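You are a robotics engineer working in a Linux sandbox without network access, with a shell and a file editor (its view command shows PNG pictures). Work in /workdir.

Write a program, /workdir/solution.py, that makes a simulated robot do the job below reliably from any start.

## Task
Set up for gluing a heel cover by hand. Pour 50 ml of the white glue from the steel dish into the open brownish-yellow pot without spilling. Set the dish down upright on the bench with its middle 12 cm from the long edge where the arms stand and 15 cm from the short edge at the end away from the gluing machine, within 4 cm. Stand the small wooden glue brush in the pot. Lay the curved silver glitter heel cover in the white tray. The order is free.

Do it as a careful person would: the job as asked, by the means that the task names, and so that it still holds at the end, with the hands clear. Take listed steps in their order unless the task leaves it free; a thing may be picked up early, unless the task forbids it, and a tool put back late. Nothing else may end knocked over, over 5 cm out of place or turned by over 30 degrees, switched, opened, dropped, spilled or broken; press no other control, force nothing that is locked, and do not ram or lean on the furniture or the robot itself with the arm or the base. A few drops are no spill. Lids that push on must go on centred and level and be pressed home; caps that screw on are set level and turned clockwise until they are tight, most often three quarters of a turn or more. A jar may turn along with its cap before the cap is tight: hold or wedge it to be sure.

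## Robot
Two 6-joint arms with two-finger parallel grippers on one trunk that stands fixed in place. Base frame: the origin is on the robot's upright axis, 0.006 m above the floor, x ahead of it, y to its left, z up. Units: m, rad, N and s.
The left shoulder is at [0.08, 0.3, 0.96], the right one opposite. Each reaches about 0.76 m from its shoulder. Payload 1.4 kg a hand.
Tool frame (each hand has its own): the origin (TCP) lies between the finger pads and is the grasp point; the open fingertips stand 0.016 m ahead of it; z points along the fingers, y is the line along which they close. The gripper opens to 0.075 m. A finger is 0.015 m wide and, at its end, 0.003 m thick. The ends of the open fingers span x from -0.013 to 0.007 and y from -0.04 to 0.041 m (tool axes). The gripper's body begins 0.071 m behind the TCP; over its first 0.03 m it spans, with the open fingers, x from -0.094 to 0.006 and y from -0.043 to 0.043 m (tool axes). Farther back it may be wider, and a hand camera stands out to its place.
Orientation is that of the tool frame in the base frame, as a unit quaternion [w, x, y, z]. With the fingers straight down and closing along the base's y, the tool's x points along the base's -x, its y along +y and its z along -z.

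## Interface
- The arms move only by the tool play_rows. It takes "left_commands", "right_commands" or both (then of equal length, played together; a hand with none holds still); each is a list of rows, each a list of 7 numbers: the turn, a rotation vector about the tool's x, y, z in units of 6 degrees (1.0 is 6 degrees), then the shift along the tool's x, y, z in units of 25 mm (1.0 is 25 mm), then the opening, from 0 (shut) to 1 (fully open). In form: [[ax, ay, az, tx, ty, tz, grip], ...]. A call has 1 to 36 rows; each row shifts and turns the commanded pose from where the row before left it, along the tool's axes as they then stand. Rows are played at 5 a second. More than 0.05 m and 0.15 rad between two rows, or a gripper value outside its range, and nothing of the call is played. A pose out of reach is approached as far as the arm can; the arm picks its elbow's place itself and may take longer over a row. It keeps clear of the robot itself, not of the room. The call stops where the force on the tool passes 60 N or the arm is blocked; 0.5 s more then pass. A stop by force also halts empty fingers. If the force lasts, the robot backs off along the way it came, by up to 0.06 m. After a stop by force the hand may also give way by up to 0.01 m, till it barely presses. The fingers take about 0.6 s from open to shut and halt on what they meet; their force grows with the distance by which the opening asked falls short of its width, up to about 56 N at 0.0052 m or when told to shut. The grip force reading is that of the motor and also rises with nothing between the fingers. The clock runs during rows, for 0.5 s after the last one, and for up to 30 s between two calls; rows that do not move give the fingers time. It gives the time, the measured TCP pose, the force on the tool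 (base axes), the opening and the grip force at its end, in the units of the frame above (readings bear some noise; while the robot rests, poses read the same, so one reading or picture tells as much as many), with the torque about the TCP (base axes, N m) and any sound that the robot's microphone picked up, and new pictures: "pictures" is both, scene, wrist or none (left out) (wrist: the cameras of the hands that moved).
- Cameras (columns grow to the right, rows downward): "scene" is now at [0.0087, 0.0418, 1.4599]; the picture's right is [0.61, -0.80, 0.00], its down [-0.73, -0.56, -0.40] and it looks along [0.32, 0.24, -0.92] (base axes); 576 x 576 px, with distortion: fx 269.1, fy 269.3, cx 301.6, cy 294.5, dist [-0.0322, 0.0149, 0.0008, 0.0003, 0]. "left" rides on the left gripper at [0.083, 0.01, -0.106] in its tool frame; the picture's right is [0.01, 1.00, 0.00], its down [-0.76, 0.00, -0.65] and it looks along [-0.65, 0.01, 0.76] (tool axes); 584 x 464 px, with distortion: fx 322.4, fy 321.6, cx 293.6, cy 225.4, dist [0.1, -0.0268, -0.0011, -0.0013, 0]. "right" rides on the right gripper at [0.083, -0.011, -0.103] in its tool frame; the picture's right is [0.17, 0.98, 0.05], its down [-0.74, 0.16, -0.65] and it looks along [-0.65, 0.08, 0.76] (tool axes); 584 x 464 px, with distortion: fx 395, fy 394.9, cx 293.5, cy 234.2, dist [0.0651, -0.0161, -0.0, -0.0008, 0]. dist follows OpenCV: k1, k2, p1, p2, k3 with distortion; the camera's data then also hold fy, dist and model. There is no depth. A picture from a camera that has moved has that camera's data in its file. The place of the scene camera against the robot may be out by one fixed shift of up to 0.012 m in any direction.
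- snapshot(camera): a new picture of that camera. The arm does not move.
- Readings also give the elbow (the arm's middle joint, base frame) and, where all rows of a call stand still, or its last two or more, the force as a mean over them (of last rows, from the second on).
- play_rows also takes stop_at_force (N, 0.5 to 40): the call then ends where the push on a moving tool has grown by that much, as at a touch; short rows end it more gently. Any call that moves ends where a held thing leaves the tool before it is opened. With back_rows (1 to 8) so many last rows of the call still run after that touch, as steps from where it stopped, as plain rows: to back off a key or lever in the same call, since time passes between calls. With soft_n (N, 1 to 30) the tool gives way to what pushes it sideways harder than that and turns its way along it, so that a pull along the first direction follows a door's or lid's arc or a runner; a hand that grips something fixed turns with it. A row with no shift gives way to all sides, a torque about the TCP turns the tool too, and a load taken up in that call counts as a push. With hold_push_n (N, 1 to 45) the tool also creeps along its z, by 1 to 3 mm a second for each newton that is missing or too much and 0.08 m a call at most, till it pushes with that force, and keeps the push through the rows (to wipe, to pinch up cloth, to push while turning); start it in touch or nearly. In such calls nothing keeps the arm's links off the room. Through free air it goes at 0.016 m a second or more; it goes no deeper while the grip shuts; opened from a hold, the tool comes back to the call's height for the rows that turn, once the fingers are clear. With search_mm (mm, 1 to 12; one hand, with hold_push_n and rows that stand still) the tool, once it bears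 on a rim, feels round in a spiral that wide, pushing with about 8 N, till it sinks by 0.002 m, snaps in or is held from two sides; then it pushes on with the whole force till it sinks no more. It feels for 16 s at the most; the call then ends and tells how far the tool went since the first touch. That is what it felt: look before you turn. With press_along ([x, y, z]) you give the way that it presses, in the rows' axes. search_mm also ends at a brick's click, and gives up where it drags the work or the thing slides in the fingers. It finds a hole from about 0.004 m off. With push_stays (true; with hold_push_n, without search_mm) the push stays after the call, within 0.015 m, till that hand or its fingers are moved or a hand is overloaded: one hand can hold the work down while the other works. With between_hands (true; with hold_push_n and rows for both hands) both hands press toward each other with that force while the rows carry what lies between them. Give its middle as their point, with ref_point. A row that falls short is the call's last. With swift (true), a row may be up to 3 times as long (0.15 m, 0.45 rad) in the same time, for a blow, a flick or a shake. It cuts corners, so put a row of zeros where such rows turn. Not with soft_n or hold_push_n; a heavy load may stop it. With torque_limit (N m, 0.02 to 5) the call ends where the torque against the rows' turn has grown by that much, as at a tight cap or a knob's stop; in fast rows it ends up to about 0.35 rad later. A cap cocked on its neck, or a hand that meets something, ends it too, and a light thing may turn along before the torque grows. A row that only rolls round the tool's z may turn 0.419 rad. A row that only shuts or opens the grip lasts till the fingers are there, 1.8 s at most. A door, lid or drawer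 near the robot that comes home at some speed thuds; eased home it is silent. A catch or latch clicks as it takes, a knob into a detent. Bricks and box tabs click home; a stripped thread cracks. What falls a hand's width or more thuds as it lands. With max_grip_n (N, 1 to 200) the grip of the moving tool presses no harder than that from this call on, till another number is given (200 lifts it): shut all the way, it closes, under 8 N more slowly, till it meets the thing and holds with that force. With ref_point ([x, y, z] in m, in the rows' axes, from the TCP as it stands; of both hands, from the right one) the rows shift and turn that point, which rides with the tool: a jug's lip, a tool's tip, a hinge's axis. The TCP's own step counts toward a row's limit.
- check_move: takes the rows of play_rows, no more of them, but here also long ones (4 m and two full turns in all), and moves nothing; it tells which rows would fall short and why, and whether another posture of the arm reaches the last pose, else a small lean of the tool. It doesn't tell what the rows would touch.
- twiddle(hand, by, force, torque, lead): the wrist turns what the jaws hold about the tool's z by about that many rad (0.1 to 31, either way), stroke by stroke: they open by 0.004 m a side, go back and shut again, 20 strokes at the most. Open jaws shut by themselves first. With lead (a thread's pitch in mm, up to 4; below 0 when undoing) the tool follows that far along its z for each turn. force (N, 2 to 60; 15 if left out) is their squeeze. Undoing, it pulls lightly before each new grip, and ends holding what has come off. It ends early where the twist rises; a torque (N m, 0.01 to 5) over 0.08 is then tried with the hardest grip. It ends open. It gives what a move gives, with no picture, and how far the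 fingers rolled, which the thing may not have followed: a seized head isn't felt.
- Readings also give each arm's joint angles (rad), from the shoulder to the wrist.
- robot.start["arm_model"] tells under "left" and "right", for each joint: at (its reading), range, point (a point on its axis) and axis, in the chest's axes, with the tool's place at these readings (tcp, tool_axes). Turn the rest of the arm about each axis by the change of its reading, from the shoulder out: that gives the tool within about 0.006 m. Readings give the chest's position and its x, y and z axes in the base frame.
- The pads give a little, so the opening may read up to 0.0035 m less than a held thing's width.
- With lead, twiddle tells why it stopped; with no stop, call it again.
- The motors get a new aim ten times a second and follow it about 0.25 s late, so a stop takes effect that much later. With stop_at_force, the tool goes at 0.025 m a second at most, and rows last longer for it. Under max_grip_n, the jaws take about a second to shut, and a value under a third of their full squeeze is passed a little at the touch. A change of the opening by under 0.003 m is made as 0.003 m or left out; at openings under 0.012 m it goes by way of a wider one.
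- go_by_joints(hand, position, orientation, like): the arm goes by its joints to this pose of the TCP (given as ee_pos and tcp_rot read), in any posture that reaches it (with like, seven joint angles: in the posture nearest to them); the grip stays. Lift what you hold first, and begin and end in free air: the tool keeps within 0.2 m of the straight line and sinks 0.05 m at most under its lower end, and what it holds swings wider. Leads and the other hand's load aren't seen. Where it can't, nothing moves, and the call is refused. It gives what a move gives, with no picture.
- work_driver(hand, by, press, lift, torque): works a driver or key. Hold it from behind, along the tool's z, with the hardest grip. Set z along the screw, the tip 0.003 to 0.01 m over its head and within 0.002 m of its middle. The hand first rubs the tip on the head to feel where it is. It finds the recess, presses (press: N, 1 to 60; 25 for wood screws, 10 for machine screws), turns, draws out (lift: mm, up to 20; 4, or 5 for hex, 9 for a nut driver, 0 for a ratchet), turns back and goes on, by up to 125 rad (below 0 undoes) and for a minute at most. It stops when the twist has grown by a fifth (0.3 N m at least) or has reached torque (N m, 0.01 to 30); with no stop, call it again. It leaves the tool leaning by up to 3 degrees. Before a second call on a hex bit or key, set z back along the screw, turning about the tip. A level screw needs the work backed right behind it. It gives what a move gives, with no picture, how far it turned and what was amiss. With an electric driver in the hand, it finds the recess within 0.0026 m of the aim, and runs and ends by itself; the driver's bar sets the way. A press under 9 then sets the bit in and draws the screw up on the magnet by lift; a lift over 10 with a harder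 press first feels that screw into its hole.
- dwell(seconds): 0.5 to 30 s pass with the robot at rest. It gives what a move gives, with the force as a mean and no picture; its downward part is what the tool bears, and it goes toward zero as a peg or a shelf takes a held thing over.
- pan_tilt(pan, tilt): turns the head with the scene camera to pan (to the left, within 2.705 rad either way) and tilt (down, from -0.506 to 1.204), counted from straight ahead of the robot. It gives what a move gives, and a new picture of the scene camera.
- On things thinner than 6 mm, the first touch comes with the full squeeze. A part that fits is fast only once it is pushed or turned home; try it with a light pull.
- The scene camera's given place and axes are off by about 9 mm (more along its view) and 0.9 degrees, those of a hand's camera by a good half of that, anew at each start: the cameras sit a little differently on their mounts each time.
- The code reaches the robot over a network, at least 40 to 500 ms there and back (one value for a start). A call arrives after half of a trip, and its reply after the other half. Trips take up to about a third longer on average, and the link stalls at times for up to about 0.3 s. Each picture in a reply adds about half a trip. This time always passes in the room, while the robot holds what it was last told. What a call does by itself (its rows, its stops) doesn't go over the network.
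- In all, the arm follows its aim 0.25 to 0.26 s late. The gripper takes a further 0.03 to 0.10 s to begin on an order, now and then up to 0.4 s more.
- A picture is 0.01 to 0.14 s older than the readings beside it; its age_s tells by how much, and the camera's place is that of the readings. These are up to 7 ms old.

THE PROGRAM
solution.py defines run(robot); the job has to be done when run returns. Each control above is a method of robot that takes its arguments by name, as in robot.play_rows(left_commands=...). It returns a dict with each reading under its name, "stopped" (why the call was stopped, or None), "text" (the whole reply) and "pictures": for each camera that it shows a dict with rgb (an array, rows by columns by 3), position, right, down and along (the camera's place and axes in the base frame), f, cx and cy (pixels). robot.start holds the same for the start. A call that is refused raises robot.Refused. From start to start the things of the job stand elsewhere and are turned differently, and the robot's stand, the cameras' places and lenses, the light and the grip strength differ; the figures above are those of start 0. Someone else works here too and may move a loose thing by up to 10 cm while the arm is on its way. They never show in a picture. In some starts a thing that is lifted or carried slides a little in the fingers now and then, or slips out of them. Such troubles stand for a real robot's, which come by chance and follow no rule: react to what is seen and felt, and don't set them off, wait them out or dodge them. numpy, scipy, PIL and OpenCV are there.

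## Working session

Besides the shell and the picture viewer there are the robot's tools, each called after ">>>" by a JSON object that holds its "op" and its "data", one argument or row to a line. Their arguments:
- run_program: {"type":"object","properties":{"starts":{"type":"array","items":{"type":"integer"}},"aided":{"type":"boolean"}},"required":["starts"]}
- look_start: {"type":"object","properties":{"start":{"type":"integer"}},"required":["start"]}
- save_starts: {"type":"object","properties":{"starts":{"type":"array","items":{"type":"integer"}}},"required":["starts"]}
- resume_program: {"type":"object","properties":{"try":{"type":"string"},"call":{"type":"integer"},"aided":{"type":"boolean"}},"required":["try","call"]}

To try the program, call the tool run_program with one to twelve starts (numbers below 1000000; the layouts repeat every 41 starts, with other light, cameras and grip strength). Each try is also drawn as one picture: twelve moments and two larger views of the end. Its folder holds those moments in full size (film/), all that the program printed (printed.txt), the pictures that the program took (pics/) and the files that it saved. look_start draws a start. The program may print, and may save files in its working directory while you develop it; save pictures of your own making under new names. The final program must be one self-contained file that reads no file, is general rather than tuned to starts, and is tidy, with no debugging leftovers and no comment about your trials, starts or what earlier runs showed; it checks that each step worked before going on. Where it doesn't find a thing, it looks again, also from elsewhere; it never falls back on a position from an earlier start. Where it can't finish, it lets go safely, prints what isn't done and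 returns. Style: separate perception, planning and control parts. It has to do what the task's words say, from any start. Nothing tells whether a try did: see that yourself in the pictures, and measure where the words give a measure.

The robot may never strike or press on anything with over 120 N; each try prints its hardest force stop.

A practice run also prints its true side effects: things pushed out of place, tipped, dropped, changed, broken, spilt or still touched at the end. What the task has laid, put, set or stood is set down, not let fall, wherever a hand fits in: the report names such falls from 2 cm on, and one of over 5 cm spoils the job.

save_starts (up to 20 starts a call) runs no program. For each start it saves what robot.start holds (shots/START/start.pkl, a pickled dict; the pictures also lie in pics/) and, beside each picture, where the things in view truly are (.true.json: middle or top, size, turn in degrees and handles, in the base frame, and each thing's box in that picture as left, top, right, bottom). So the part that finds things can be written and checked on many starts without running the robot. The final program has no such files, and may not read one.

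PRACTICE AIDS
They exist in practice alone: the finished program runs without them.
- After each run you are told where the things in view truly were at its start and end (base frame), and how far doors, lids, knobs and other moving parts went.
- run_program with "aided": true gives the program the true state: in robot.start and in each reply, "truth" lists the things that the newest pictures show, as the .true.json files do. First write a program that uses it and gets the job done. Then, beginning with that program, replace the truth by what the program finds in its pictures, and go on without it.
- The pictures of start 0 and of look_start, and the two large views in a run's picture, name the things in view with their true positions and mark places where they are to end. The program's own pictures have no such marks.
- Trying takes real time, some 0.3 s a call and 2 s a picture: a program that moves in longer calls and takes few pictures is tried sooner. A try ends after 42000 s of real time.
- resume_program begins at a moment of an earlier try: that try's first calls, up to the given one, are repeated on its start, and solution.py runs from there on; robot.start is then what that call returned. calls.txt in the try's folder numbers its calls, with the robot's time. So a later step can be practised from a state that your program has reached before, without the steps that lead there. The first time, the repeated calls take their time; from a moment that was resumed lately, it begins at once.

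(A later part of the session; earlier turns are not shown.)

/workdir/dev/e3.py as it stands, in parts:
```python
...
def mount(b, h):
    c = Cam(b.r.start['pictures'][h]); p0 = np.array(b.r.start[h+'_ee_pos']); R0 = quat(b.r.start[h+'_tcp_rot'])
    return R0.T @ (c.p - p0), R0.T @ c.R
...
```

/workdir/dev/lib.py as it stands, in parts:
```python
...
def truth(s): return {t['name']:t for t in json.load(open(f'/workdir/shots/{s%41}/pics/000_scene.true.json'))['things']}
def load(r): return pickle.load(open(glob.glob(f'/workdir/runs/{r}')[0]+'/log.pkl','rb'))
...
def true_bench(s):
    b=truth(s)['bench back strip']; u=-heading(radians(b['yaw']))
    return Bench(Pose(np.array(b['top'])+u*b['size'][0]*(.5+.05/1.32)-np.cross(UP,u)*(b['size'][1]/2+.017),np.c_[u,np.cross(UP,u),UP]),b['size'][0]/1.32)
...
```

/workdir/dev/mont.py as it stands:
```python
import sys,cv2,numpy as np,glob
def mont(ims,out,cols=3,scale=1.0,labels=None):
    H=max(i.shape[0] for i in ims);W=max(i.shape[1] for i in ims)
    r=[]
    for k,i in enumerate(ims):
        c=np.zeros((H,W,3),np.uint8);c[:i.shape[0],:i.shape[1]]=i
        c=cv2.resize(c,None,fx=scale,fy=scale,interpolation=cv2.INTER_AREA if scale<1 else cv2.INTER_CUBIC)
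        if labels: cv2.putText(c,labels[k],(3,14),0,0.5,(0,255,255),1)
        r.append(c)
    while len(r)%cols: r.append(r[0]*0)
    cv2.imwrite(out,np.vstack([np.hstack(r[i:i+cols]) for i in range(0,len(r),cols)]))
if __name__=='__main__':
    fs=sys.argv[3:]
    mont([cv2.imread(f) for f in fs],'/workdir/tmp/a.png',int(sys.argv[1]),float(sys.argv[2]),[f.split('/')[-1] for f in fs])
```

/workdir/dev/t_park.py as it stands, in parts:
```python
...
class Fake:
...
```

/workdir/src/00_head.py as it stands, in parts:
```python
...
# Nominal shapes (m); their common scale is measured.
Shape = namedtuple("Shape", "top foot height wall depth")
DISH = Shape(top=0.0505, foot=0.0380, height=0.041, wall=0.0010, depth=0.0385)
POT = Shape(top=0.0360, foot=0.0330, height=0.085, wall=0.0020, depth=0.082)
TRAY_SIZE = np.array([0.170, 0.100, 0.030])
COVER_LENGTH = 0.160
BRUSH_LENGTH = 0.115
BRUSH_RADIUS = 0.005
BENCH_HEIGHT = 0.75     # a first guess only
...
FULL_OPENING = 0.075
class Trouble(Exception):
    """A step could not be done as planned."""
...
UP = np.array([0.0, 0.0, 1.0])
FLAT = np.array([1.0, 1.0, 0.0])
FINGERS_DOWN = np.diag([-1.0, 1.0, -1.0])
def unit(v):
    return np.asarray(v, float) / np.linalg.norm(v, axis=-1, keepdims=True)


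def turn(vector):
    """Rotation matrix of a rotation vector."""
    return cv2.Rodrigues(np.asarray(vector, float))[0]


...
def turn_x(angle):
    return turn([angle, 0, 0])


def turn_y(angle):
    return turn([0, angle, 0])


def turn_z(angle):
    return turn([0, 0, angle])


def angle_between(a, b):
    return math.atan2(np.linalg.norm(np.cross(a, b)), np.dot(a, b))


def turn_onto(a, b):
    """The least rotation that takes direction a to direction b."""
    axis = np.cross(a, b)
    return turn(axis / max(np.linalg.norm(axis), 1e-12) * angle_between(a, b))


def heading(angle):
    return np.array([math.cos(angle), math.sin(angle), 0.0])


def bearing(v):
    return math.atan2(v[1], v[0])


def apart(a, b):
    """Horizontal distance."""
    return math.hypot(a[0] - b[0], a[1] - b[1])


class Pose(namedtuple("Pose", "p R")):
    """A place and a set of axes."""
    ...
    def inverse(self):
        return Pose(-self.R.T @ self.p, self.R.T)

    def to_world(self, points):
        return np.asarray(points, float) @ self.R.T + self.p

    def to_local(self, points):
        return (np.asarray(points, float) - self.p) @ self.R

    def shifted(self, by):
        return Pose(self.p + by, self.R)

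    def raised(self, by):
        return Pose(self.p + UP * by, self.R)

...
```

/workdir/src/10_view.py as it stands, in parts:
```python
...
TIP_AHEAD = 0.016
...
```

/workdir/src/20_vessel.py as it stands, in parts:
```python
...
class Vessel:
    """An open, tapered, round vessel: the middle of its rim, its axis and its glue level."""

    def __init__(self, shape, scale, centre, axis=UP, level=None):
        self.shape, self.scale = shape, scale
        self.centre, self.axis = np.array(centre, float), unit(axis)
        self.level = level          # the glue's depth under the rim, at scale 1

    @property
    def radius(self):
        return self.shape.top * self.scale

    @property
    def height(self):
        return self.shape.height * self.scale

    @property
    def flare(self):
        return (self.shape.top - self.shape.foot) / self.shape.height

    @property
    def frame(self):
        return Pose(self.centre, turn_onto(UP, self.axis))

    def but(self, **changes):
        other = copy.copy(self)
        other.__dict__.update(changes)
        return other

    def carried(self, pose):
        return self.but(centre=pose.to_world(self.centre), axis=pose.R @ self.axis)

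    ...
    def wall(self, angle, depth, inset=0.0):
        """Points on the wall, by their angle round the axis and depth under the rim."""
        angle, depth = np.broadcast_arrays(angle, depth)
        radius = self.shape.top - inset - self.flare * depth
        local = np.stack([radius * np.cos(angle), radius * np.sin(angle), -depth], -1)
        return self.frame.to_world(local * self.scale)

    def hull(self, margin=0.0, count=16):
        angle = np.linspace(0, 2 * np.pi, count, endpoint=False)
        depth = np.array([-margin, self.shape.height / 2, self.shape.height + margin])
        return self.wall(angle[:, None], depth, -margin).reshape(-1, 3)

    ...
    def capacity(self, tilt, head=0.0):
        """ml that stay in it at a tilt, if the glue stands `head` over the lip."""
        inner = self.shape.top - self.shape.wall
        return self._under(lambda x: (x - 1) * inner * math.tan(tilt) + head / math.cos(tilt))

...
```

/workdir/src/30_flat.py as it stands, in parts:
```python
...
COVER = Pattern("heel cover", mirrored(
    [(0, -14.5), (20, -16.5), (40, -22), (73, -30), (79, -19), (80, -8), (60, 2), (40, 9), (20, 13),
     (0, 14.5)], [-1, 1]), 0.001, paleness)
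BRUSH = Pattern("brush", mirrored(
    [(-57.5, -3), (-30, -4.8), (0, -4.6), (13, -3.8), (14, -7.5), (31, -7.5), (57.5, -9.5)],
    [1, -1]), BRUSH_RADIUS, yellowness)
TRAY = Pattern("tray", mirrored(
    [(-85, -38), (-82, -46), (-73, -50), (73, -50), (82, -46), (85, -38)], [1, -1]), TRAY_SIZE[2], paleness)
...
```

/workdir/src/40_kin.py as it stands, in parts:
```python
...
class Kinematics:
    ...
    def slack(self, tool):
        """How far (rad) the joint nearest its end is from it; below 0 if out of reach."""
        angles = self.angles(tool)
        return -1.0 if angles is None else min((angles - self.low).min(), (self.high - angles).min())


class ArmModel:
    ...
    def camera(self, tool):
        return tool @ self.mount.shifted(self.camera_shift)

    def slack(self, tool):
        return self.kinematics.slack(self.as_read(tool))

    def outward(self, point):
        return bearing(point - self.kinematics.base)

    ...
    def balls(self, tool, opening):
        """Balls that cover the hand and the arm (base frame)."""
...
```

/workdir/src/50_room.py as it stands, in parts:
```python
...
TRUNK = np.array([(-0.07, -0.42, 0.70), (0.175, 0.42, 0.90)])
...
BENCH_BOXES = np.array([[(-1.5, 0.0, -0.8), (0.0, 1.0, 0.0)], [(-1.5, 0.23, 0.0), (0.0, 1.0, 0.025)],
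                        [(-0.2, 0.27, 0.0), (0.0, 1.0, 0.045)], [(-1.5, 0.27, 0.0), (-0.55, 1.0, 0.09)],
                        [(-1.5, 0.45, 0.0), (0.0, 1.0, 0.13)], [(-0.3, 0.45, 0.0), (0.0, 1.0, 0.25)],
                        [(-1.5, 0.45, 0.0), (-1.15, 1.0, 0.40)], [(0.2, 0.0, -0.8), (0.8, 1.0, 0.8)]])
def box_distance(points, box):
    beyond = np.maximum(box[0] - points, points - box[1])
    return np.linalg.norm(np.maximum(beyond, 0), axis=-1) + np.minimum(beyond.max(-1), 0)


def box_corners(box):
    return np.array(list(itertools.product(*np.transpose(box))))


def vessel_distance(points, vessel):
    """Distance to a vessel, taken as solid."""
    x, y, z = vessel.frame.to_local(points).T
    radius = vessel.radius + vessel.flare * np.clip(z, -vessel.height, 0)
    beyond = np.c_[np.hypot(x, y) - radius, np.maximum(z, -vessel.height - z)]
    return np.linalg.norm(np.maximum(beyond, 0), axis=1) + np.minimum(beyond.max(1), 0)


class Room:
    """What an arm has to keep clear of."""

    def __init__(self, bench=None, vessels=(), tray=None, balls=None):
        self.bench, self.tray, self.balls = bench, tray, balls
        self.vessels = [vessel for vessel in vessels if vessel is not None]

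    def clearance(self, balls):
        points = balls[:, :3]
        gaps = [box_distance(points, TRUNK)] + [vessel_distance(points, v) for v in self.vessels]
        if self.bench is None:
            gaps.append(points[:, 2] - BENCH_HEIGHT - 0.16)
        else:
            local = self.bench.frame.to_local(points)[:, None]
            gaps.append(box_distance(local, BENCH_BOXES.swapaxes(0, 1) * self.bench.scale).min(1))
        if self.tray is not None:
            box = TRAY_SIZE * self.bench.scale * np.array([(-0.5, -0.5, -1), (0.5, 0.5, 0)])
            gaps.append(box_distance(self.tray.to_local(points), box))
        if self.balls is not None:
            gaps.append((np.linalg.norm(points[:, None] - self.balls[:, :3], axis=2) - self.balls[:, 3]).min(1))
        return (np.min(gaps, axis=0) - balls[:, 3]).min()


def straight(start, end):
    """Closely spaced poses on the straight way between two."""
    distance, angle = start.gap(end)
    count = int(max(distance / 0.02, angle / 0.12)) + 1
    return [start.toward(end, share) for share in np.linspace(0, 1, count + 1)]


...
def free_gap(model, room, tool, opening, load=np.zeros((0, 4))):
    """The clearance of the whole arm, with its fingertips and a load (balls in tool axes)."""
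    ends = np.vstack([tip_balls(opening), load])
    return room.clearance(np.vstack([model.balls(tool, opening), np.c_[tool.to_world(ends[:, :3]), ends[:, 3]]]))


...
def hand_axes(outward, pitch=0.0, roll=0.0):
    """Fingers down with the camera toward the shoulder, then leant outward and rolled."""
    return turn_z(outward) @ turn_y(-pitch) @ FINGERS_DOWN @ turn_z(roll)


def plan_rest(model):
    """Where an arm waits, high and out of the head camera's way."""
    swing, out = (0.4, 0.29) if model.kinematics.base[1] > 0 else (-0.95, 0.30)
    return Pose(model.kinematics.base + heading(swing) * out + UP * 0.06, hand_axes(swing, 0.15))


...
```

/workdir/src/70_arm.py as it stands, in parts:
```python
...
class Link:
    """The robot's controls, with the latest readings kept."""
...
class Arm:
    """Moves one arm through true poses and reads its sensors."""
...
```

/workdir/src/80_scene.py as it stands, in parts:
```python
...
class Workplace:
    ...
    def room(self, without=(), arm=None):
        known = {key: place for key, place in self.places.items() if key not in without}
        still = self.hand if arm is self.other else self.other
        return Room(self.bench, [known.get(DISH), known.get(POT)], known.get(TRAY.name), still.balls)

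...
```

View /workdir/tmp/a.png

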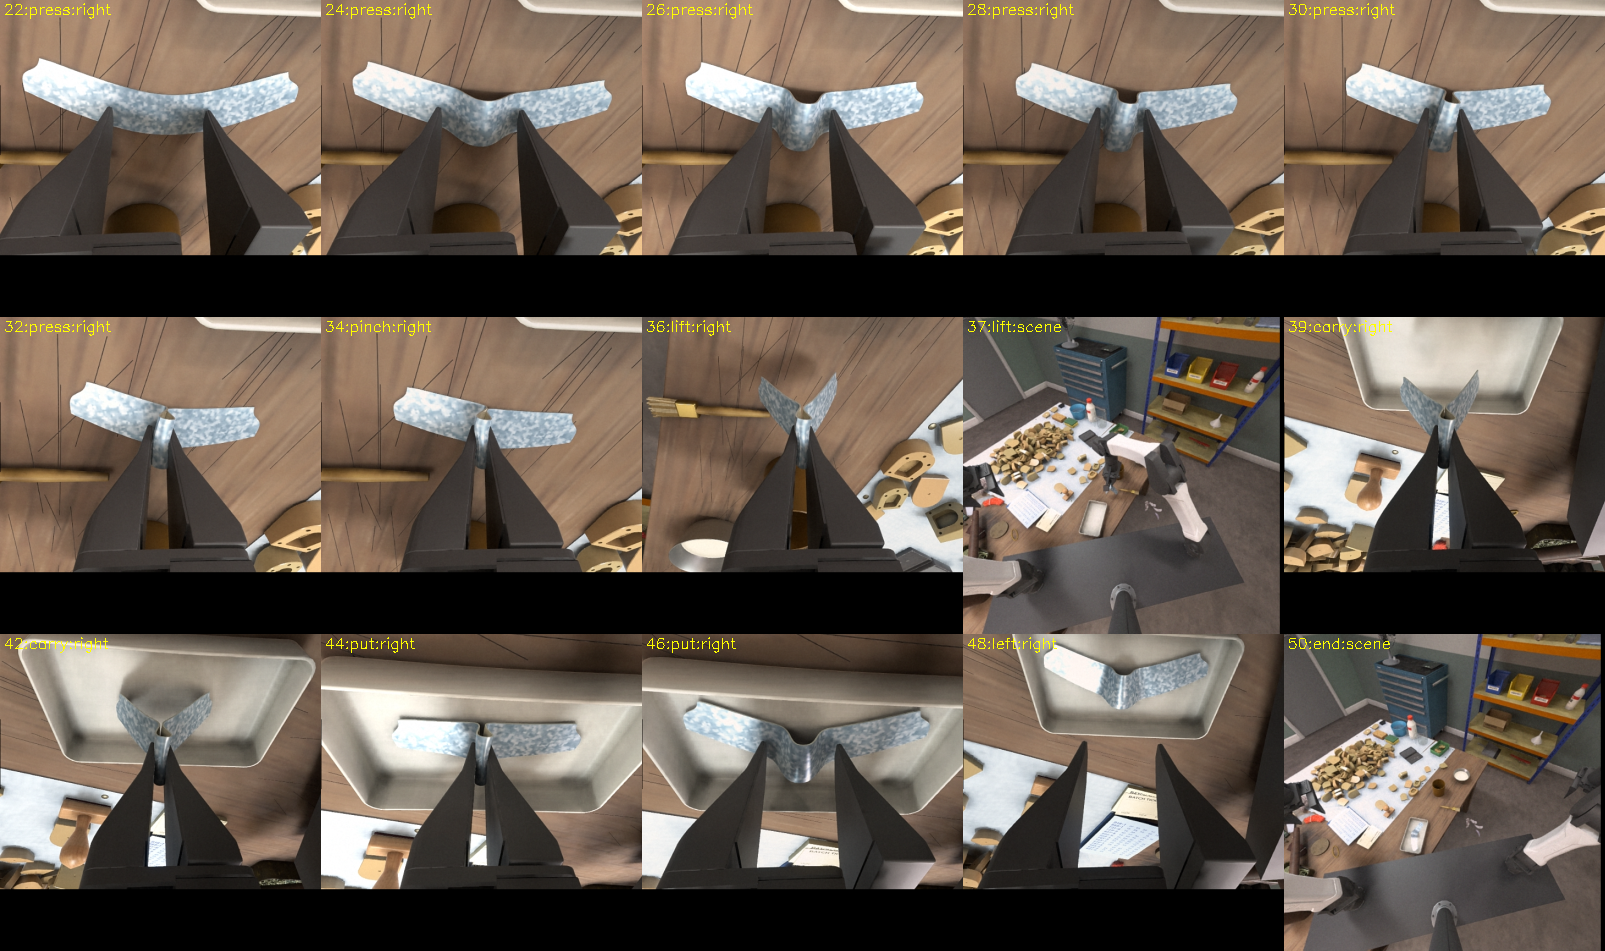

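```bash
cd /workdir && python - <<'E'
p='src/00_head.py'; s=open(p).read()
s=s.replace('"top foot height wall depth")','"name top foot height wall depth")').replace("DISH = Shape(top","DISH = Shape(\"dish\", top").replace("POT = Shape(top","POT = Shape(\"pot\", top")
s=s.replace("COVER_LENGTH = 0.160\n","")
open(p,'w').write(s)
p='src/20_vessel.py'; s=open(p).read()
s=s.replace('''    @property
    def radius(self):''','''    @property
    def p(self):
        return self.centre

    @property
    def foot(self):
        return self.centre - self.axis * self.height

    @property
    def radius(self):''',1)
open(p,'w').write(s)
p='src/50_room.py'; s=open(p).read()
a=s.index("class Room:"); b=s.index("def straight")
s=s[:a]+'''class Room:
    """What an arm has to keep clear of: the bench, the things on it by name, and the other arm."""

    def __init__(self, bench, places, balls):
        self.bench, self.tray, self.balls = bench, places.get(TRAY.name), balls
        self.vessels = [place for place in places.values() if isinstance(place, Vessel)]
        if BRUSH.name in places:
            line = np.linspace(-0.45, 0.45, 7)[:, None] * [BRUSH_LENGTH, 0, 0]
            self.balls = np.vstack([balls, as_balls(places[BRUSH.name].to_world(line), 0.007)])

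    def clearance(self, balls):
        points = balls[:, :3]
        gaps = [box_distance(points, TRUNK), ball_distance(points, self.balls)]
        gaps += [vessel_distance(points, vessel) for vessel in self.vessels]
        if self.bench is None:
            gaps.append(points[:, 2] - BENCH_HEIGHT - 0.16)
        else:
            local = self.bench.frame.to_local(points)[:, None]
            gaps.append(box_distance(local, BENCH_BOXES.swapaxes(0, 1) * self.bench.scale).min(1))
        if self.tray is not None:
            local = self.tray.to_local(points)
            aside = box_distance(local[:, :2], np.outer([-0.5, 0.5], TRAY_SIZE[:2] * self.bench.scale))
            gaps.append(np.hypot(aside, np.maximum(local[:, 2], 0)))
        return (np.min(gaps, axis=0) - balls[:, 3]).min()


'''+s[b:]
s=s.replace('''def box_corners''','''def as_balls(points, radius):
    return np.c_[points, np.broadcast_to(radius, len(points))]


def ball_distance(points, balls):
    return (np.linalg.norm(points[:, None] - balls[:, :3], axis=2) - balls[:, 3]).min(1)


def share_in_sight(eye, points, balls):
    """The share of the points that no ball hides from the eye."""
    rays, centres = unit(points - eye), balls[:, :3] - eye
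    along = np.clip(rays @ centres.T, 0, np.linalg.norm(points - eye, axis=1)[:, None])
    return (np.linalg.norm(rays[:, None] * along[..., None] - centres, axis=2) > balls[:, 3]).all(1).mean()


def box_corners''')
open(p,'w').write(s)
E
cat > src/60_plans.py <<'E'
# ---- grasps and placings ----------------------------------------------------
def reaches(model, *poses):
    return all(model.slack(pose) > 0.07 for pose in poses)


def tightness(gap, ample):
    """A cost that grows as a clearance shrinks below an ample one."""
    return max(0.0, 1 - gap / ample) ** 2


def lifted(model, pose, height):
    """The pose raised, and drawn toward the shoulder as far as its reach demands, or None."""
    inward = -heading(model.outward(pose.p))
    options = (pose.shifted(UP * height + inward * height * share) for share in (0, 0.15, 0.3))
    return next((option for option in options if reaches(model, option)), None)


def cheapest(options):
    return min(options, key=lambda option: option[0], default=None)


Transfer = namedtuple("Transfer", "cost grasp release")

# The cover is pinched up into a fold, with both fingertips pressing on it.
FOLD_OPENING = 0.060
FOLD_PRESS = 0.032      # how far the command goes beyond the touch
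FOLD_LIFT = 0.11
FOLD_POINT = np.array([0.002, 0.0, TIP_AHEAD])


def fold_pose(cover, flip, pitch, lean=0.0):
    axes = cover.R @ turn_z(flip + math.pi / 2) @ turn_x(lean) @ turn_y(-pitch) @ FINGERS_DOWN
    return Pose(cover.to_world([0, -0.003, 0]) - axes @ FOLD_POINT, axes)


def plan_laying(model, room, tray, flip, pitch):
    """The cost and tool pose for laying the held cover along the tray, or None."""
    options = []
    for end, skew, more, lean in itertools.product((0, math.pi), (0, -0.15, 0.15), np.arange(-2, 3) * 0.17,
                                                   (0, -0.12, 0.12)):
        cover = tray @ Pose(UP * (0.004 - TRAY_SIZE[2]) * room.bench.scale, turn_z(end + skew))
        tool = fold_pose(cover.shifted(cover.R[:, 1] * 0.012), flip, pitch + more, lean)
        if reaches(model, tool.raised(-0.015), tool.raised(0.05)) and lifted(model, tool, FOLD_LIFT):
            gap = room.clearance(model.balls(tool, FOLD_OPENING))
            if gap > 0.003:
                options.append((abs(more) + 2 * abs(lean) + 2 * abs(skew) + 3 * tightness(gap, 0.018), tool))
    return cheapest(options)


def plan_cover(model, room, cover, tray):
    """How an arm best takes the cover to the tray, or None."""
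    options = []
    for flip, pitch in itertools.product((0, math.pi), np.arange(-1, 5) * 0.17):
        grasp = fold_pose(cover, flip, pitch)
        if reaches(model, grasp.raised(-FOLD_PRESS - 0.015), grasp, grasp.raised(0.045)) \
                and lifted(model, grasp, FOLD_LIFT):
            gap = room.clearance(model.balls(grasp, FOLD_OPENING))
            laying = gap > 0.002 and plan_laying(model, room, tray, flip, pitch)
            if laying:
                cost = laying[0] + 1.5 * abs(pitch) + 3 * tightness(gap, 0.018) + tightness(model.slack(grasp), 0.3)
                options.append(Transfer(cost, grasp, laying[1]))
    return cheapest(options)


# The brush is taken near its handle's end, with the fingers slanted toward its head.
BRUSH_OPENING = 0.026
BRUSH_HOLD = 0.016      # from the handle's end


def brush_load(in_hand, scale):
    return as_balls(in_hand.to_world(np.outer([0, 0.22, 0.42], [BRUSH_LENGTH * scale, 0, 0])), 0.011)


def plan_standing(model, room, pot, in_hand):
    """The cost and tool pose for standing the held brush in the pot, or None."""
    options = []
    floor = pot.centre - UP * POT.depth * pot.scale
    slants = [(0.0, 0.0)] + list(itertools.product((0.15, 0.28), np.arange(8) * math.pi / 4))
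    for spin, (slant, side), drop in itertools.product(np.arange(18) * math.pi / 9, slants, (0.003, 0.010)):
        axes = turn(heading(side) * slant) @ turn_z(spin) @ turn_y(math.pi / 2)
        brush = Pose(floor + UP * (drop - axes[2, 0] * BRUSH_LENGTH * pot.scale / 2) - axes[:, 0] * FLAT * 0.01, axes)
        tool = brush @ in_hand.inverse()
        if reaches(model, tool, tool.raised(pot.height + 0.015)):
            gap = room.clearance(model.balls(tool, BRUSH_OPENING))
            if gap > 0.002:
                options.append((3 * tightness(gap, 0.014) + 40 * drop + abs(slant - 0.15)
                                + tightness(model.slack(tool), 0.3), tool))
    return cheapest(options)


def brush_grasps(model, room, brush):
    """The costs and tool poses of the ways to take the brush, best first."""
    options = []
    hold = brush.to_world([BRUSH_HOLD - BRUSH_LENGTH * room.bench.scale / 2, 0, -BRUSH_RADIUS])
    for flip, slant, lean in itertools.product((0, math.pi), np.arange(-1, 5) * 0.2, (0, -0.15, 0.15, -0.28, 0.28)):
        axes = brush.R @ turn_x(lean) @ turn_y(-slant) @ turn_z(flip) @ FINGERS_DOWN
        grasp = Pose(hold - axes @ [0.001 - 0.006 * axes[2, 0], 0, TIP_AHEAD], axes)
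        if reaches(model, grasp.raised(-0.015), grasp, grasp.raised(0.04)) and lifted(model, grasp, 0.1):
            gap = min(room.clearance(model.balls(grasp.raised(z), BRUSH_OPENING)) for z in (0, 0.04))
            if gap > 0.002:
                options.append((3 * tightness(gap, 0.012) + 2 * abs(lean) + 0.5 * abs(slant - 0.6), grasp))
    return sorted(options, key=lambda option: option[0])


def plan_brush(model, room, brush, pot):
    """How to take the brush to the pot, or None."""
    options = []
    for cost, grasp in brush_grasps(model, room, brush):
        if options and cost + 0.15 > cheapest(options).cost:
            break
        standing = plan_standing(model, room, pot, grasp.inverse() @ brush)
        if standing:
            options.append(Transfer(cost + standing[0], grasp, standing[1]))
    return cheapest(options)


# The dish is held by its wall, above the glue, and tipped over the far side of its rim.
WALL_OPENING = 0.028
WALL_POINT = np.array([0.0, 0.0, 0.008])
GLUE_HEAD = 0.0028      # how high glue stands over the lip without running
LIP_BEYOND = 0.010      # the lip's place past the pot's middle, as glue runs back under it
POUR_GAP = 0.008        # between the dish's foot and the pot's rim

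Pour = namedtuple("Pour", "cost lip bearing")    # the lip's way from the dish's middle, in tool axes
DishPlan = namedtuple("DishPlan", "cost grasp pour")


def tilt_keeping(dish, ml):
    """The tilt at which so much glue stays in the dish."""
    most = radians(72)
    if dish.capacity(most, GLUE_HEAD) > ml:
        return most
    return brentq(lambda tilt: dish.capacity(tilt, GLUE_HEAD) - ml, 0.0, most, xtol=1e-3)


def wall_grasp(dish, side, pitch, flip):
    slope = math.atan(dish.flare)
    axes = turn_z(side) @ turn_y(slope) @ turn_z(flip + math.pi / 2) @ turn_y(-pitch) @ FINGERS_DOWN
    overlap = 0.008 * math.cos(pitch) + 0.007 * abs(math.sin(pitch))
    depth = np.clip(dish.level * dish.scale - 0.005, 0.011, 0.017) - overlap
    return Pose(dish.wall(side, depth / dish.scale) - axes @ WALL_POINT, axes)


def backed_off(grasp, by):
    """A pose on the way along which the fingers come onto the dish's wall."""
    return grasp.shifted(unit(UP - grasp.R[:, 1] * grasp.R[2, 1] - grasp.R[:, 2] * 0.7) * by)


def pour_pose(in_hand, pour, pot, tilt):
    """The tool pose that holds the dish at a tilt with its lip over the pot."""
    across = unit(np.cross(in_hand.axis, pour.lip))
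    out = np.cross(across, in_hand.axis)
    lip = Pose(in_hand.centre + out * in_hand.radius, np.c_[out, across, in_hand.axis])
    under = max(in_hand.height * (math.cos(tilt) - in_hand.flare * math.sin(tilt)), 0.008)
    place = pot.centre + heading(pour.bearing) * LIP_BEYOND + UP * (under + POUR_GAP)
    return Pose(place, turn_z(pour.bearing) @ turn_y(tilt)) @ lip.inverse()


def plan_pour(model, room, in_hand, pot, tilt, eye):
    """Over which side of the dish and in which direction to pour, in sight of an eye, or None."""
    options = []
    opposite = unit(in_hand.centre - WALL_POINT)
    for aside, toward in itertools.product(np.arange(-3, 4) * 0.4, np.arange(24) * math.pi / 12):
        pour = Pour(0.0, turn(in_hand.axis * aside) @ opposite, toward)
        poses = [pour_pose(in_hand, pour, pot, angle) for angle in np.linspace(tilt + 0.12, 0, 4)]
        if min(map(model.slack, poses + [poses[-1].raised(0.03)])) < 0.12:
            continue
        bodies = [model.balls(pose, 0.0) for pose in poses]
        gap = min(map(room.clearance, bodies))
        if gap > 0.012:
            seen = min(share_in_sight(eye, np.vstack([pot.hull(count=8), in_hand.carried(pose).hull(count=8)]), body)
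                       for pose, body in zip(poses, bodies))
            options.append(pour._replace(cost=0.25 * abs(aside) + 2 * (1 - seen) + 2 * tightness(gap, 0.035)
                                         + 2 * tightness(min(map(model.slack, poses)), 0.4)))
    return cheapest(options)


def level_carry(in_hand, start, end):
    """Tool poses that take the dish's middle along a straight line."""
    middle = Pose(in_hand.centre, np.eye(3))
    return [pose @ middle.inverse() for pose in straight(start @ middle, end @ middle)[1:]]


def plan_set_down(model, room, in_hand, tool, spot):
    """The cost and tool pose for standing the held dish at a spot or close by, or None."""
    options = []
    level = turn_onto(tool.R @ in_hand.axis, UP) @ tool.R
    shifts = [np.zeros(3)] + [heading(a * math.pi / 4) * by for a in range(8) for by in (0.01, 0.02)]
    for shift in shifts:
        centre = spot + shift + UP * in_hand.height
        rim = in_hand.but(centre=centre, axis=UP).wall(np.arange(12)[:, None] * math.pi / 6, [0, 0.028])
        free = room.clearance(as_balls(rim.reshape(-1, 3), 0.0))
        cost = 60 * np.linalg.norm(shift) + 3 * tightness(free, 0.011)
        if free < 0.002 or options and cost > cheapest(options)[0]:
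            continue
        for spin in np.arange(-6, 7) * 0.25:
            axes = turn_z(spin) @ level
            pose = Pose(centre - axes @ in_hand.centre, axes)
            if reaches(model, pose.raised(-0.012), pose, backed_off(pose, 0.04)) and lifted(model, pose, 0.11):
                gap = room.clearance(model.balls(pose, WALL_OPENING))
                if gap > 0.004:
                    options.append((cost + 0.1 * abs(spin) + 2 * tightness(gap, 0.02)
                                    + tightness(model.slack(pose), 0.3), pose))
    return cheapest(options)


def plan_dish(model, room, dish, pot, tilt, eye):
    """A grasp of the dish that lets it be poured and set down, or None.  The room is without the dish."""
    grasps = []
    for side, pitch, flip in itertools.product(np.arange(24) * math.pi / 12, np.arange(7) * 0.17, (0, math.pi)):
        grasp = wall_grasp(dish, side, pitch, flip)
        if reaches(model, grasp, backed_off(grasp, 0.08)) and lifted(model, grasp, 0.11):
            gap = min(room.clearance(model.balls(backed_off(grasp, by), WALL_OPENING)) for by in (0, 0.04, 0.08))
            if gap > 0.005:
                grasps.append((0.8 * pitch + 2 * tightness(gap, 0.025) + tightness(model.slack(grasp), 0.3), grasp))
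    options = []
    for cost, grasp in sorted(grasps, key=lambda option: option[0]):
        if len(options) >= 8 or options and cost > cheapest(options).cost:
            break
        in_hand = dish.carried(grasp.inverse())
        down = plan_set_down(model, room, in_hand, grasp, room.bench.goal)
        pour = down and plan_pour(model, room, in_hand, pot, tilt, eye)
        if pour:
            options.append(DishPlan(cost + down[0] + pour.cost, grasp, pour))
    return cheapest(options)


def plan_watch(model, room, pot):
    """A pose from which a hand's camera overlooks the pot and the air above it, out of the way."""
    target, options = pot.centre + UP * 0.01, []
    for distance, pitch, aside in itertools.product((0.36, 0.42, 0.48, 0.55), np.arange(4, 9) * 0.1, (0, -0.2, 0.2)):
        slant = model.sight_limit + math.asin(0.11 / distance)
        axes = hand_axes(model.outward(target) + aside, pitch + radians(25) - slant)
        tool = Pose(target - axes @ (model.mount.p + distance * np.array([-math.sin(slant), 0, math.cos(slant)])), axes)
        if model.slack(tool) > 0.1 and free_gap(model, room, tool, FULL_OPENING) > 0.03:
            options.append((3 * distance + pitch + abs(aside), tool))
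    if not options:
        raise Trouble("no pose to watch the pot from")
    return cheapest(options)[1]


E
cat >> dev/lib.py <<'E'
def true_places(s,T=None):
    T=T or truth(s); b=true_bench(s); P={}
    for sh,nm in ((DISH,'steel glue dish'),(POT,'yellow glue pot')): P[sh.name]=Vessel(sh,b.scale,np.r_[T[nm]['centre'][:2],b.z+sh.height*b.scale],level=.022 if sh is DISH else None)
    for pat,nm in ((BRUSH,'glue brush'),(TRAY,'white work tray')): P[pat.name]=Pose(np.r_[T[nm]['centre'][:2],b.z+pat.height*b.scale],turn_z(radians(T[nm]['yaw'])))
    c=T['long glitter heel cover']; oc=np.array(c['own_corners']); P[COVER.name]=Pose(np.r_[c['centre'][:2],b.z+.001],turn_z(bearing(oc[2]-oc[1])))
    return b,P
E
cat > dev/t_plan.py <<'E'
from lib import *
from t_park import Fake
what=sys.argv[1]; rng=np.random.default_rng(int(sys.argv[2])) if len(sys.argv)>2 else None
deg=lambda a:int(round(np.degrees(a)))
for s in range(40):
    r=Fake(pickle.load(open(f'../shots/{s}/start.pkl','rb'))); link=Link(r); h=Arm(link,'right').model; l=Arm(link,'left').model
    b,P=true_places(s); t0=time.time()
    if rng:
        k=rng.choice({'cover':[COVER.name,'tray'],'brush':['brush','pot'],'dish':['dish','pot']}[what])
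        rad={'dish':.055,'pot':.04,'brush':.04,'tray':.08,COVER.name:.04}
        for _ in range(200):
            d=heading(rng.uniform(0,7))*rng.uniform(.05,.1); q=P[k].p+d; y=b.frame.to_local(q)[1]
            if .05<y<.21 and all(apart(q,P[n].p)>rad[k]+rad[n]+.005 for n in P if n!=k):
                P[k]=P[k].shifted(d) if isinstance(P[k],Pose) else P[k].but(centre=q); break
    rest={m:m.balls(plan_rest(m),.075) for m in (h,l)}
    lean=lambda p:deg(angle_between(p.R[:,2],-UP))
    if what=='cover':
        out=[]
        for m,o in ((l,h),(h,l)):
            p=plan_cover(m,Room(b,P,rest[o]),P[COVER.name],P['tray']); out.append(p and f'{p.cost:.2f} {lean(p.grasp)} {lean(p.release)}')
    else:
        w=plan_watch(l,Room(b,P,rest[h]),P['pot']); lb=l.balls(w,.075); eye=l.camera(w).p
        if what=='brush':
            P['dish']=P['dish'].but(centre=b.goal+UP*P['dish'].height)
            p=plan_brush(h,Room(b,P,lb),P['brush'],P['pot']); out=p and f'{p.cost:.2f} {lean(p.grasp)} {lean(p.release)}' or ('NONE',len(brush_grasps(h,Room(b,P,lb),P['brush'])))
        else:
            d=P.pop('dish'); room=Room(b,P,lb); p=plan_dish(h,room,d,P['pot'],radians(58),eye)
            out=f"eye {np.linalg.norm(eye-P['pot'].p):.2f} {90-deg(angle_between(eye-P['pot'].p,UP))} goal {apart(b.goal,h.kinematics.base):.2f} "
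            if p:
                ih=d.carried(p.grasp.inverse()); c,dn=plan_set_down(h,room,ih,p.grasp,b.goal)
                out+=f"cost {p.cost:.2f} lean {lean(p.grasp)} side {deg(bearing(p.grasp.p-d.p))} pour {p.pour.cost:.2f} {deg(p.pour.bearing)} aside {deg(angle_between(p.pour.lip,ih.p-WALL_POINT))} off {apart(ih.carried(dn).p,b.goal):.2f}"
            else: out+='NONE'
    print(s,out,round(time.time()-t0,1))
E
cd dev; (python t_plan.py cover | paste - - ; python t_plan.py brush | paste - - - -) > ../tmp/o1 & python t_plan.py dish; wait; cat ../tmp/o1
```

```text
0 eye 0.37 43 goal 0.65 cost 0.70 lean 33 side -139 pour 0.29 150 aside 45 off 0.00 2.7
1 eye 0.37 43 goal 0.57 cost 0.55 lean 19 side -152 pour 0.42 165 aside 68 off 0.00 2.1
2 eye 0.37 43 goal 0.63 cost 0.61 lean 26 side -153 pour 0.34 150 aside 68 off 0.00 2.3
3 eye 0.37 32 goal 0.73 cost 1.68 lean 51 side -127 pour 0.19 135 aside 23 off 0.01 0.8
4 eye 0.37 38 goal 0.59 cost 0.57 lean 26 side -138 pour 0.30 150 aside 68 off 0.00 1.6
5 eye 0.37 43 goal 0.69 cost 1.01 lean 42 side -141 pour 0.27 165 aside 45 off 0.00 1.7
6 eye 0.37 43 goal 0.60 cost 0.44 lean 19 side -152 pour 0.30 165 aside 68 off 0.00 1.1
7 eye 0.37 38 goal 0.64 cost 0.72 lean 33 side -139 pour 0.31 165 aside 68 off 0.00 3.5
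8 eye 0.37 43 goal 0.60 cost 0.59 lean 19 side -152 pour 0.45 150 aside 68 off 0.00 2.5
9 eye 0.37 43 goal 0.60 cost 0.63 lean 26 side -153 pour 0.36 165 aside 68 off 0.00 2.8
10 eye 0.37 38 goal 0.61 cost 0.61 lean 26 side -153 pour 0.34 150 aside 68 off 0.00 1.5
11 eye 0.37 43 goal 0.66 cost 0.69 lean 33 side -154 pour 0.29 150 aside 45 off 0.00 3.5
12 eye 0.37 43 goal 0.57 cost 0.56 lean 19 side -137 pour 0.42 165 aside 68 off 0.00 2.3
13 eye 0.37 43 goal 0.62 cost 0.61 lean 26 side -153 pour 0.34 165 aside 68 off 0.00 2.0
14 eye 0.37 43 goal 0.64 cost 0.64 lean 26 side -138 pour 0.34 150 aside 68 off 0.00 2.4
15 eye 0.37 43 goal 0.67 cost 1.31 lean 33 side -140 pour 0.27 165 aside 45 off 0.01 2.1
16 eye 0.37 43 goal 0.62 cost 0.61 lean 26 side -153 pour 0.34 150 aside 68 off 0.00 2.1
17 eye 0.37 38 goal 0.65 cost 0.79 lean 42 side -126 pour 0.24 150 aside 45 off 0.00 2.1
18 eye 0.37 43 goal 0.61 cost 0.47 lean 26 side -138 pour 0.20 165 aside 45 off 0.00 1.7
19 eye 0.37 43 goal 0.64 cost 0.61 lean 26 side -168 pour 0.34 150 aside 68 off 0.00 2.3
20 eye 0.37 43 goal 0.55 cost 0.45 lean 19 side -166 pour 0.32 165 aside 68 off 0.00 1.6
21 eye 0.37 38 goal 0.61 cost 0.61 lean 26 side -153 pour 0.34 150 aside 68 off 0.00 2.4
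22 eye 0.37 43 goal 0.31 cost 0.34 lean 17 side -165 pour 0.34 165 aside 67 off 0.00 1.1
23 eye 0.37 38 goal 0.70 cost 1.54 lean 42 side -141 pour 0.29 150 aside 45 off 0.01 1.9
24 eye 0.37 38 goal 0.61 cost 0.57 lean 26 side -138 pour 0.30 150 aside 68 off 0.00 2.1
25 eye 0.37 43 goal 0.67 cost 0.79 lean 42 side -126 pour 0.24 150 aside 45 off 0.00 2.4
26 eye 0.37 43 goal 0.64 cost 0.79 lean 42 side -111 pour 0.24 150 aside 45 off 0.00 2.3
27 eye 0.37 43 goal 0.64 cost 0.67 lean 26 side -168 pour 0.40 150 aside 68 off 0.00 3.2
28 eye 0.37 43 goal 0.34 cost 0.22 lean 17 side -75 pour 0.22 165 aside 45 off 0.00 1.5
29 eye 0.37 43 goal 0.60 cost 0.30 lean 17 side -150 pour 0.30 165 aside 67 off 0.00 1.6
30 eye 0.37 43 goal 0.61 cost 0.61 lean 26 side 177 pour 0.34 150 aside 68 off 0.00 2.7
31 eye 0.37 43 goal 0.60 cost 0.48 lean 19 side 178 pour 0.34 165 aside 68 off 0.00 1.3
32 eye 0.37 43 goal 0.54 cost 0.48 lean 19 side 178 pour 0.34 165 aside 68 off 0.00 1.9
33 eye 0.37 43 goal 0.59 cost 0.61 lean 26 side 177 pour 0.34 150 aside 68 off 0.00 2.9
34 eye 0.37 43 goal 0.56 cost 0.48 lean 19 side 178 pour 0.34 165 aside 68 off 0.00 1.9
35 eye 0.37 43 goal 0.58 cost 0.48 lean 19 side -152 pour 0.34 165 aside 68 off 0.00 1.1
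36 eye 0.37 38 goal 0.61 cost 0.48 lean 19 side 163 pour 0.34 150 aside 68 off 0.00 1.6
37 eye 0.37 32 goal 0.73 cost 1.83 lean 51 side -127 pour 0.32 150 aside 45 off 0.01 0.6
38 eye 0.37 38 goal 0.61 cost 0.50 lean 19 side -152 pour 0.34 150 aside 68 off 0.00 0.8
39 eye 0.37 43 goal 0.59 cost 0.35 lean 17 side -165 pour 0.35 165 aside 67 off 0.00 1.2
0 ['0.03 0 0', '0.17 0 10'] 0.2	1 ['0.07 0 0', '0.04 0 0'] 0.4
2 ['0.15 0 0', '0.15 0 0'] 0.3	3 ['0.51 19 19', '0.03 0 0'] 0.2
4 ['0.50 10 12', '0.36 0 10'] 0.3	5 ['0.67 10 21', '0.91 10 12'] 0.2
6 ['0.81 19 19', '0.51 19 19'] 0.2	7 [None, None] 0.3
8 ['1.63 10 10', '0.76 10 19'] 0.3	9 ['0.09 0 0', '1.35 0 21'] 0.3
10 ['0.51 10 0', '0.17 0 10'] 0.4	11 ['0.26 10 10', '0.24 0 0'] 0.2
12 ['0.92 10 7', '0.68 10 29'] 0.3	13 ['2.56 0 12', '0.84 0 12'] 0.3
14 [None, '0.85 19 39'] 0.3	15 ['0.35 10 10', '0.35 10 10'] 0.2
16 [None, None] 0.2	17 ['0.26 10 10', '0.35 0 19'] 0.3
18 ['0.51 19 19', '0.51 19 19'] 0.3	19 ['0.68 19 10', '0.42 10 10'] 0.2
20 ['0.22 0 0', '0.03 0 0'] 0.4	21 ['0.27 10 10', '0.58 0 21'] 0.3
22 ['0.05 0 0', '0.84 10 30'] 0.2	23 ['0.45 10 0', '0.04 0 0'] 0.3
24 ['0.26 10 10', '0.02 0 0'] 0.3	25 ['0.26 10 10', '0.26 10 10'] 0.4
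26 ['2.07 10 12', '1.55 19 39'] 0.2	27 ['0.73 10 12', '0.79 10 19'] 0.2
28 ['0.09 0 0', None] 0.1	29 [None, None] 0.3
30 [None, '0.84 10 29'] 0.5	31 ['0.40 10 10', '0.06 0 0'] 0.2
32 [None, '0.66 10 29'] 0.3	33 ['0.26 10 10', '0.06 0 0'] 0.2
34 ['1.59 10 7', '1.11 0 21'] 0.3	35 [None, '2.60 19 39'] 0.3
36 ['0.51 19 19', '0.26 10 10'] 0.2	37 ['0.45 10 0', '0.43 10 19'] 0.2
38 ['0.51 19 19', '0.05 0 0'] 0.2	39 ['0.59 10 10', '0.33 0 0'] 0.3
0 0.42 35 47 0.2	1 2.38 20 86 0.4	2 ('NONE', 0) 0.1	3 0.12 34 56 0.2
4 1.30 20 70 0.4	5 0.89 24 51 0.4	6 0.12 34 47 0.1	7 0.29 34 54 0.2
8 0.68 38 47 0.3	9 0.12 34 49 0.1	10 ('NONE', 2) 0.1	11 0.22 23 64 0.2
12 0.12 34 51 0.1	13 0.12 34 56 0.2	14 1.93 20 85 0.1	15 0.55 0 81 0.1
16 0.12 34 47 0.1	17 1.65 11 85 0.5	18 0.41 23 59 0.2	19 0.12 34 55 0.1
20 0.12 34 47 0.1	21 1.14 11 85 0.5	22 ('NONE', 2) 0.2	23 0.85 9 77 0.3
24 0.32 11 79 0.2	25 1.45 14 86 0.1	26 ('NONE', 0) 0.0	27 0.32 11 76 0.1
28 ('NONE', 1) 0.1	29 0.12 34 51 0.1	30 ('NONE', 0) 0.0	31 0.22 23 64 0.2
32 0.32 11 76 0.1	33 0.42 0 82 0.1	34 0.12 34 51 0.1	35 0.32 11 76 0.1
36 0.22 23 64 0.2	37 0.32 11 82 0.3	38 0.27 34 55 0.2	39 0.46 35 55 0.3
```

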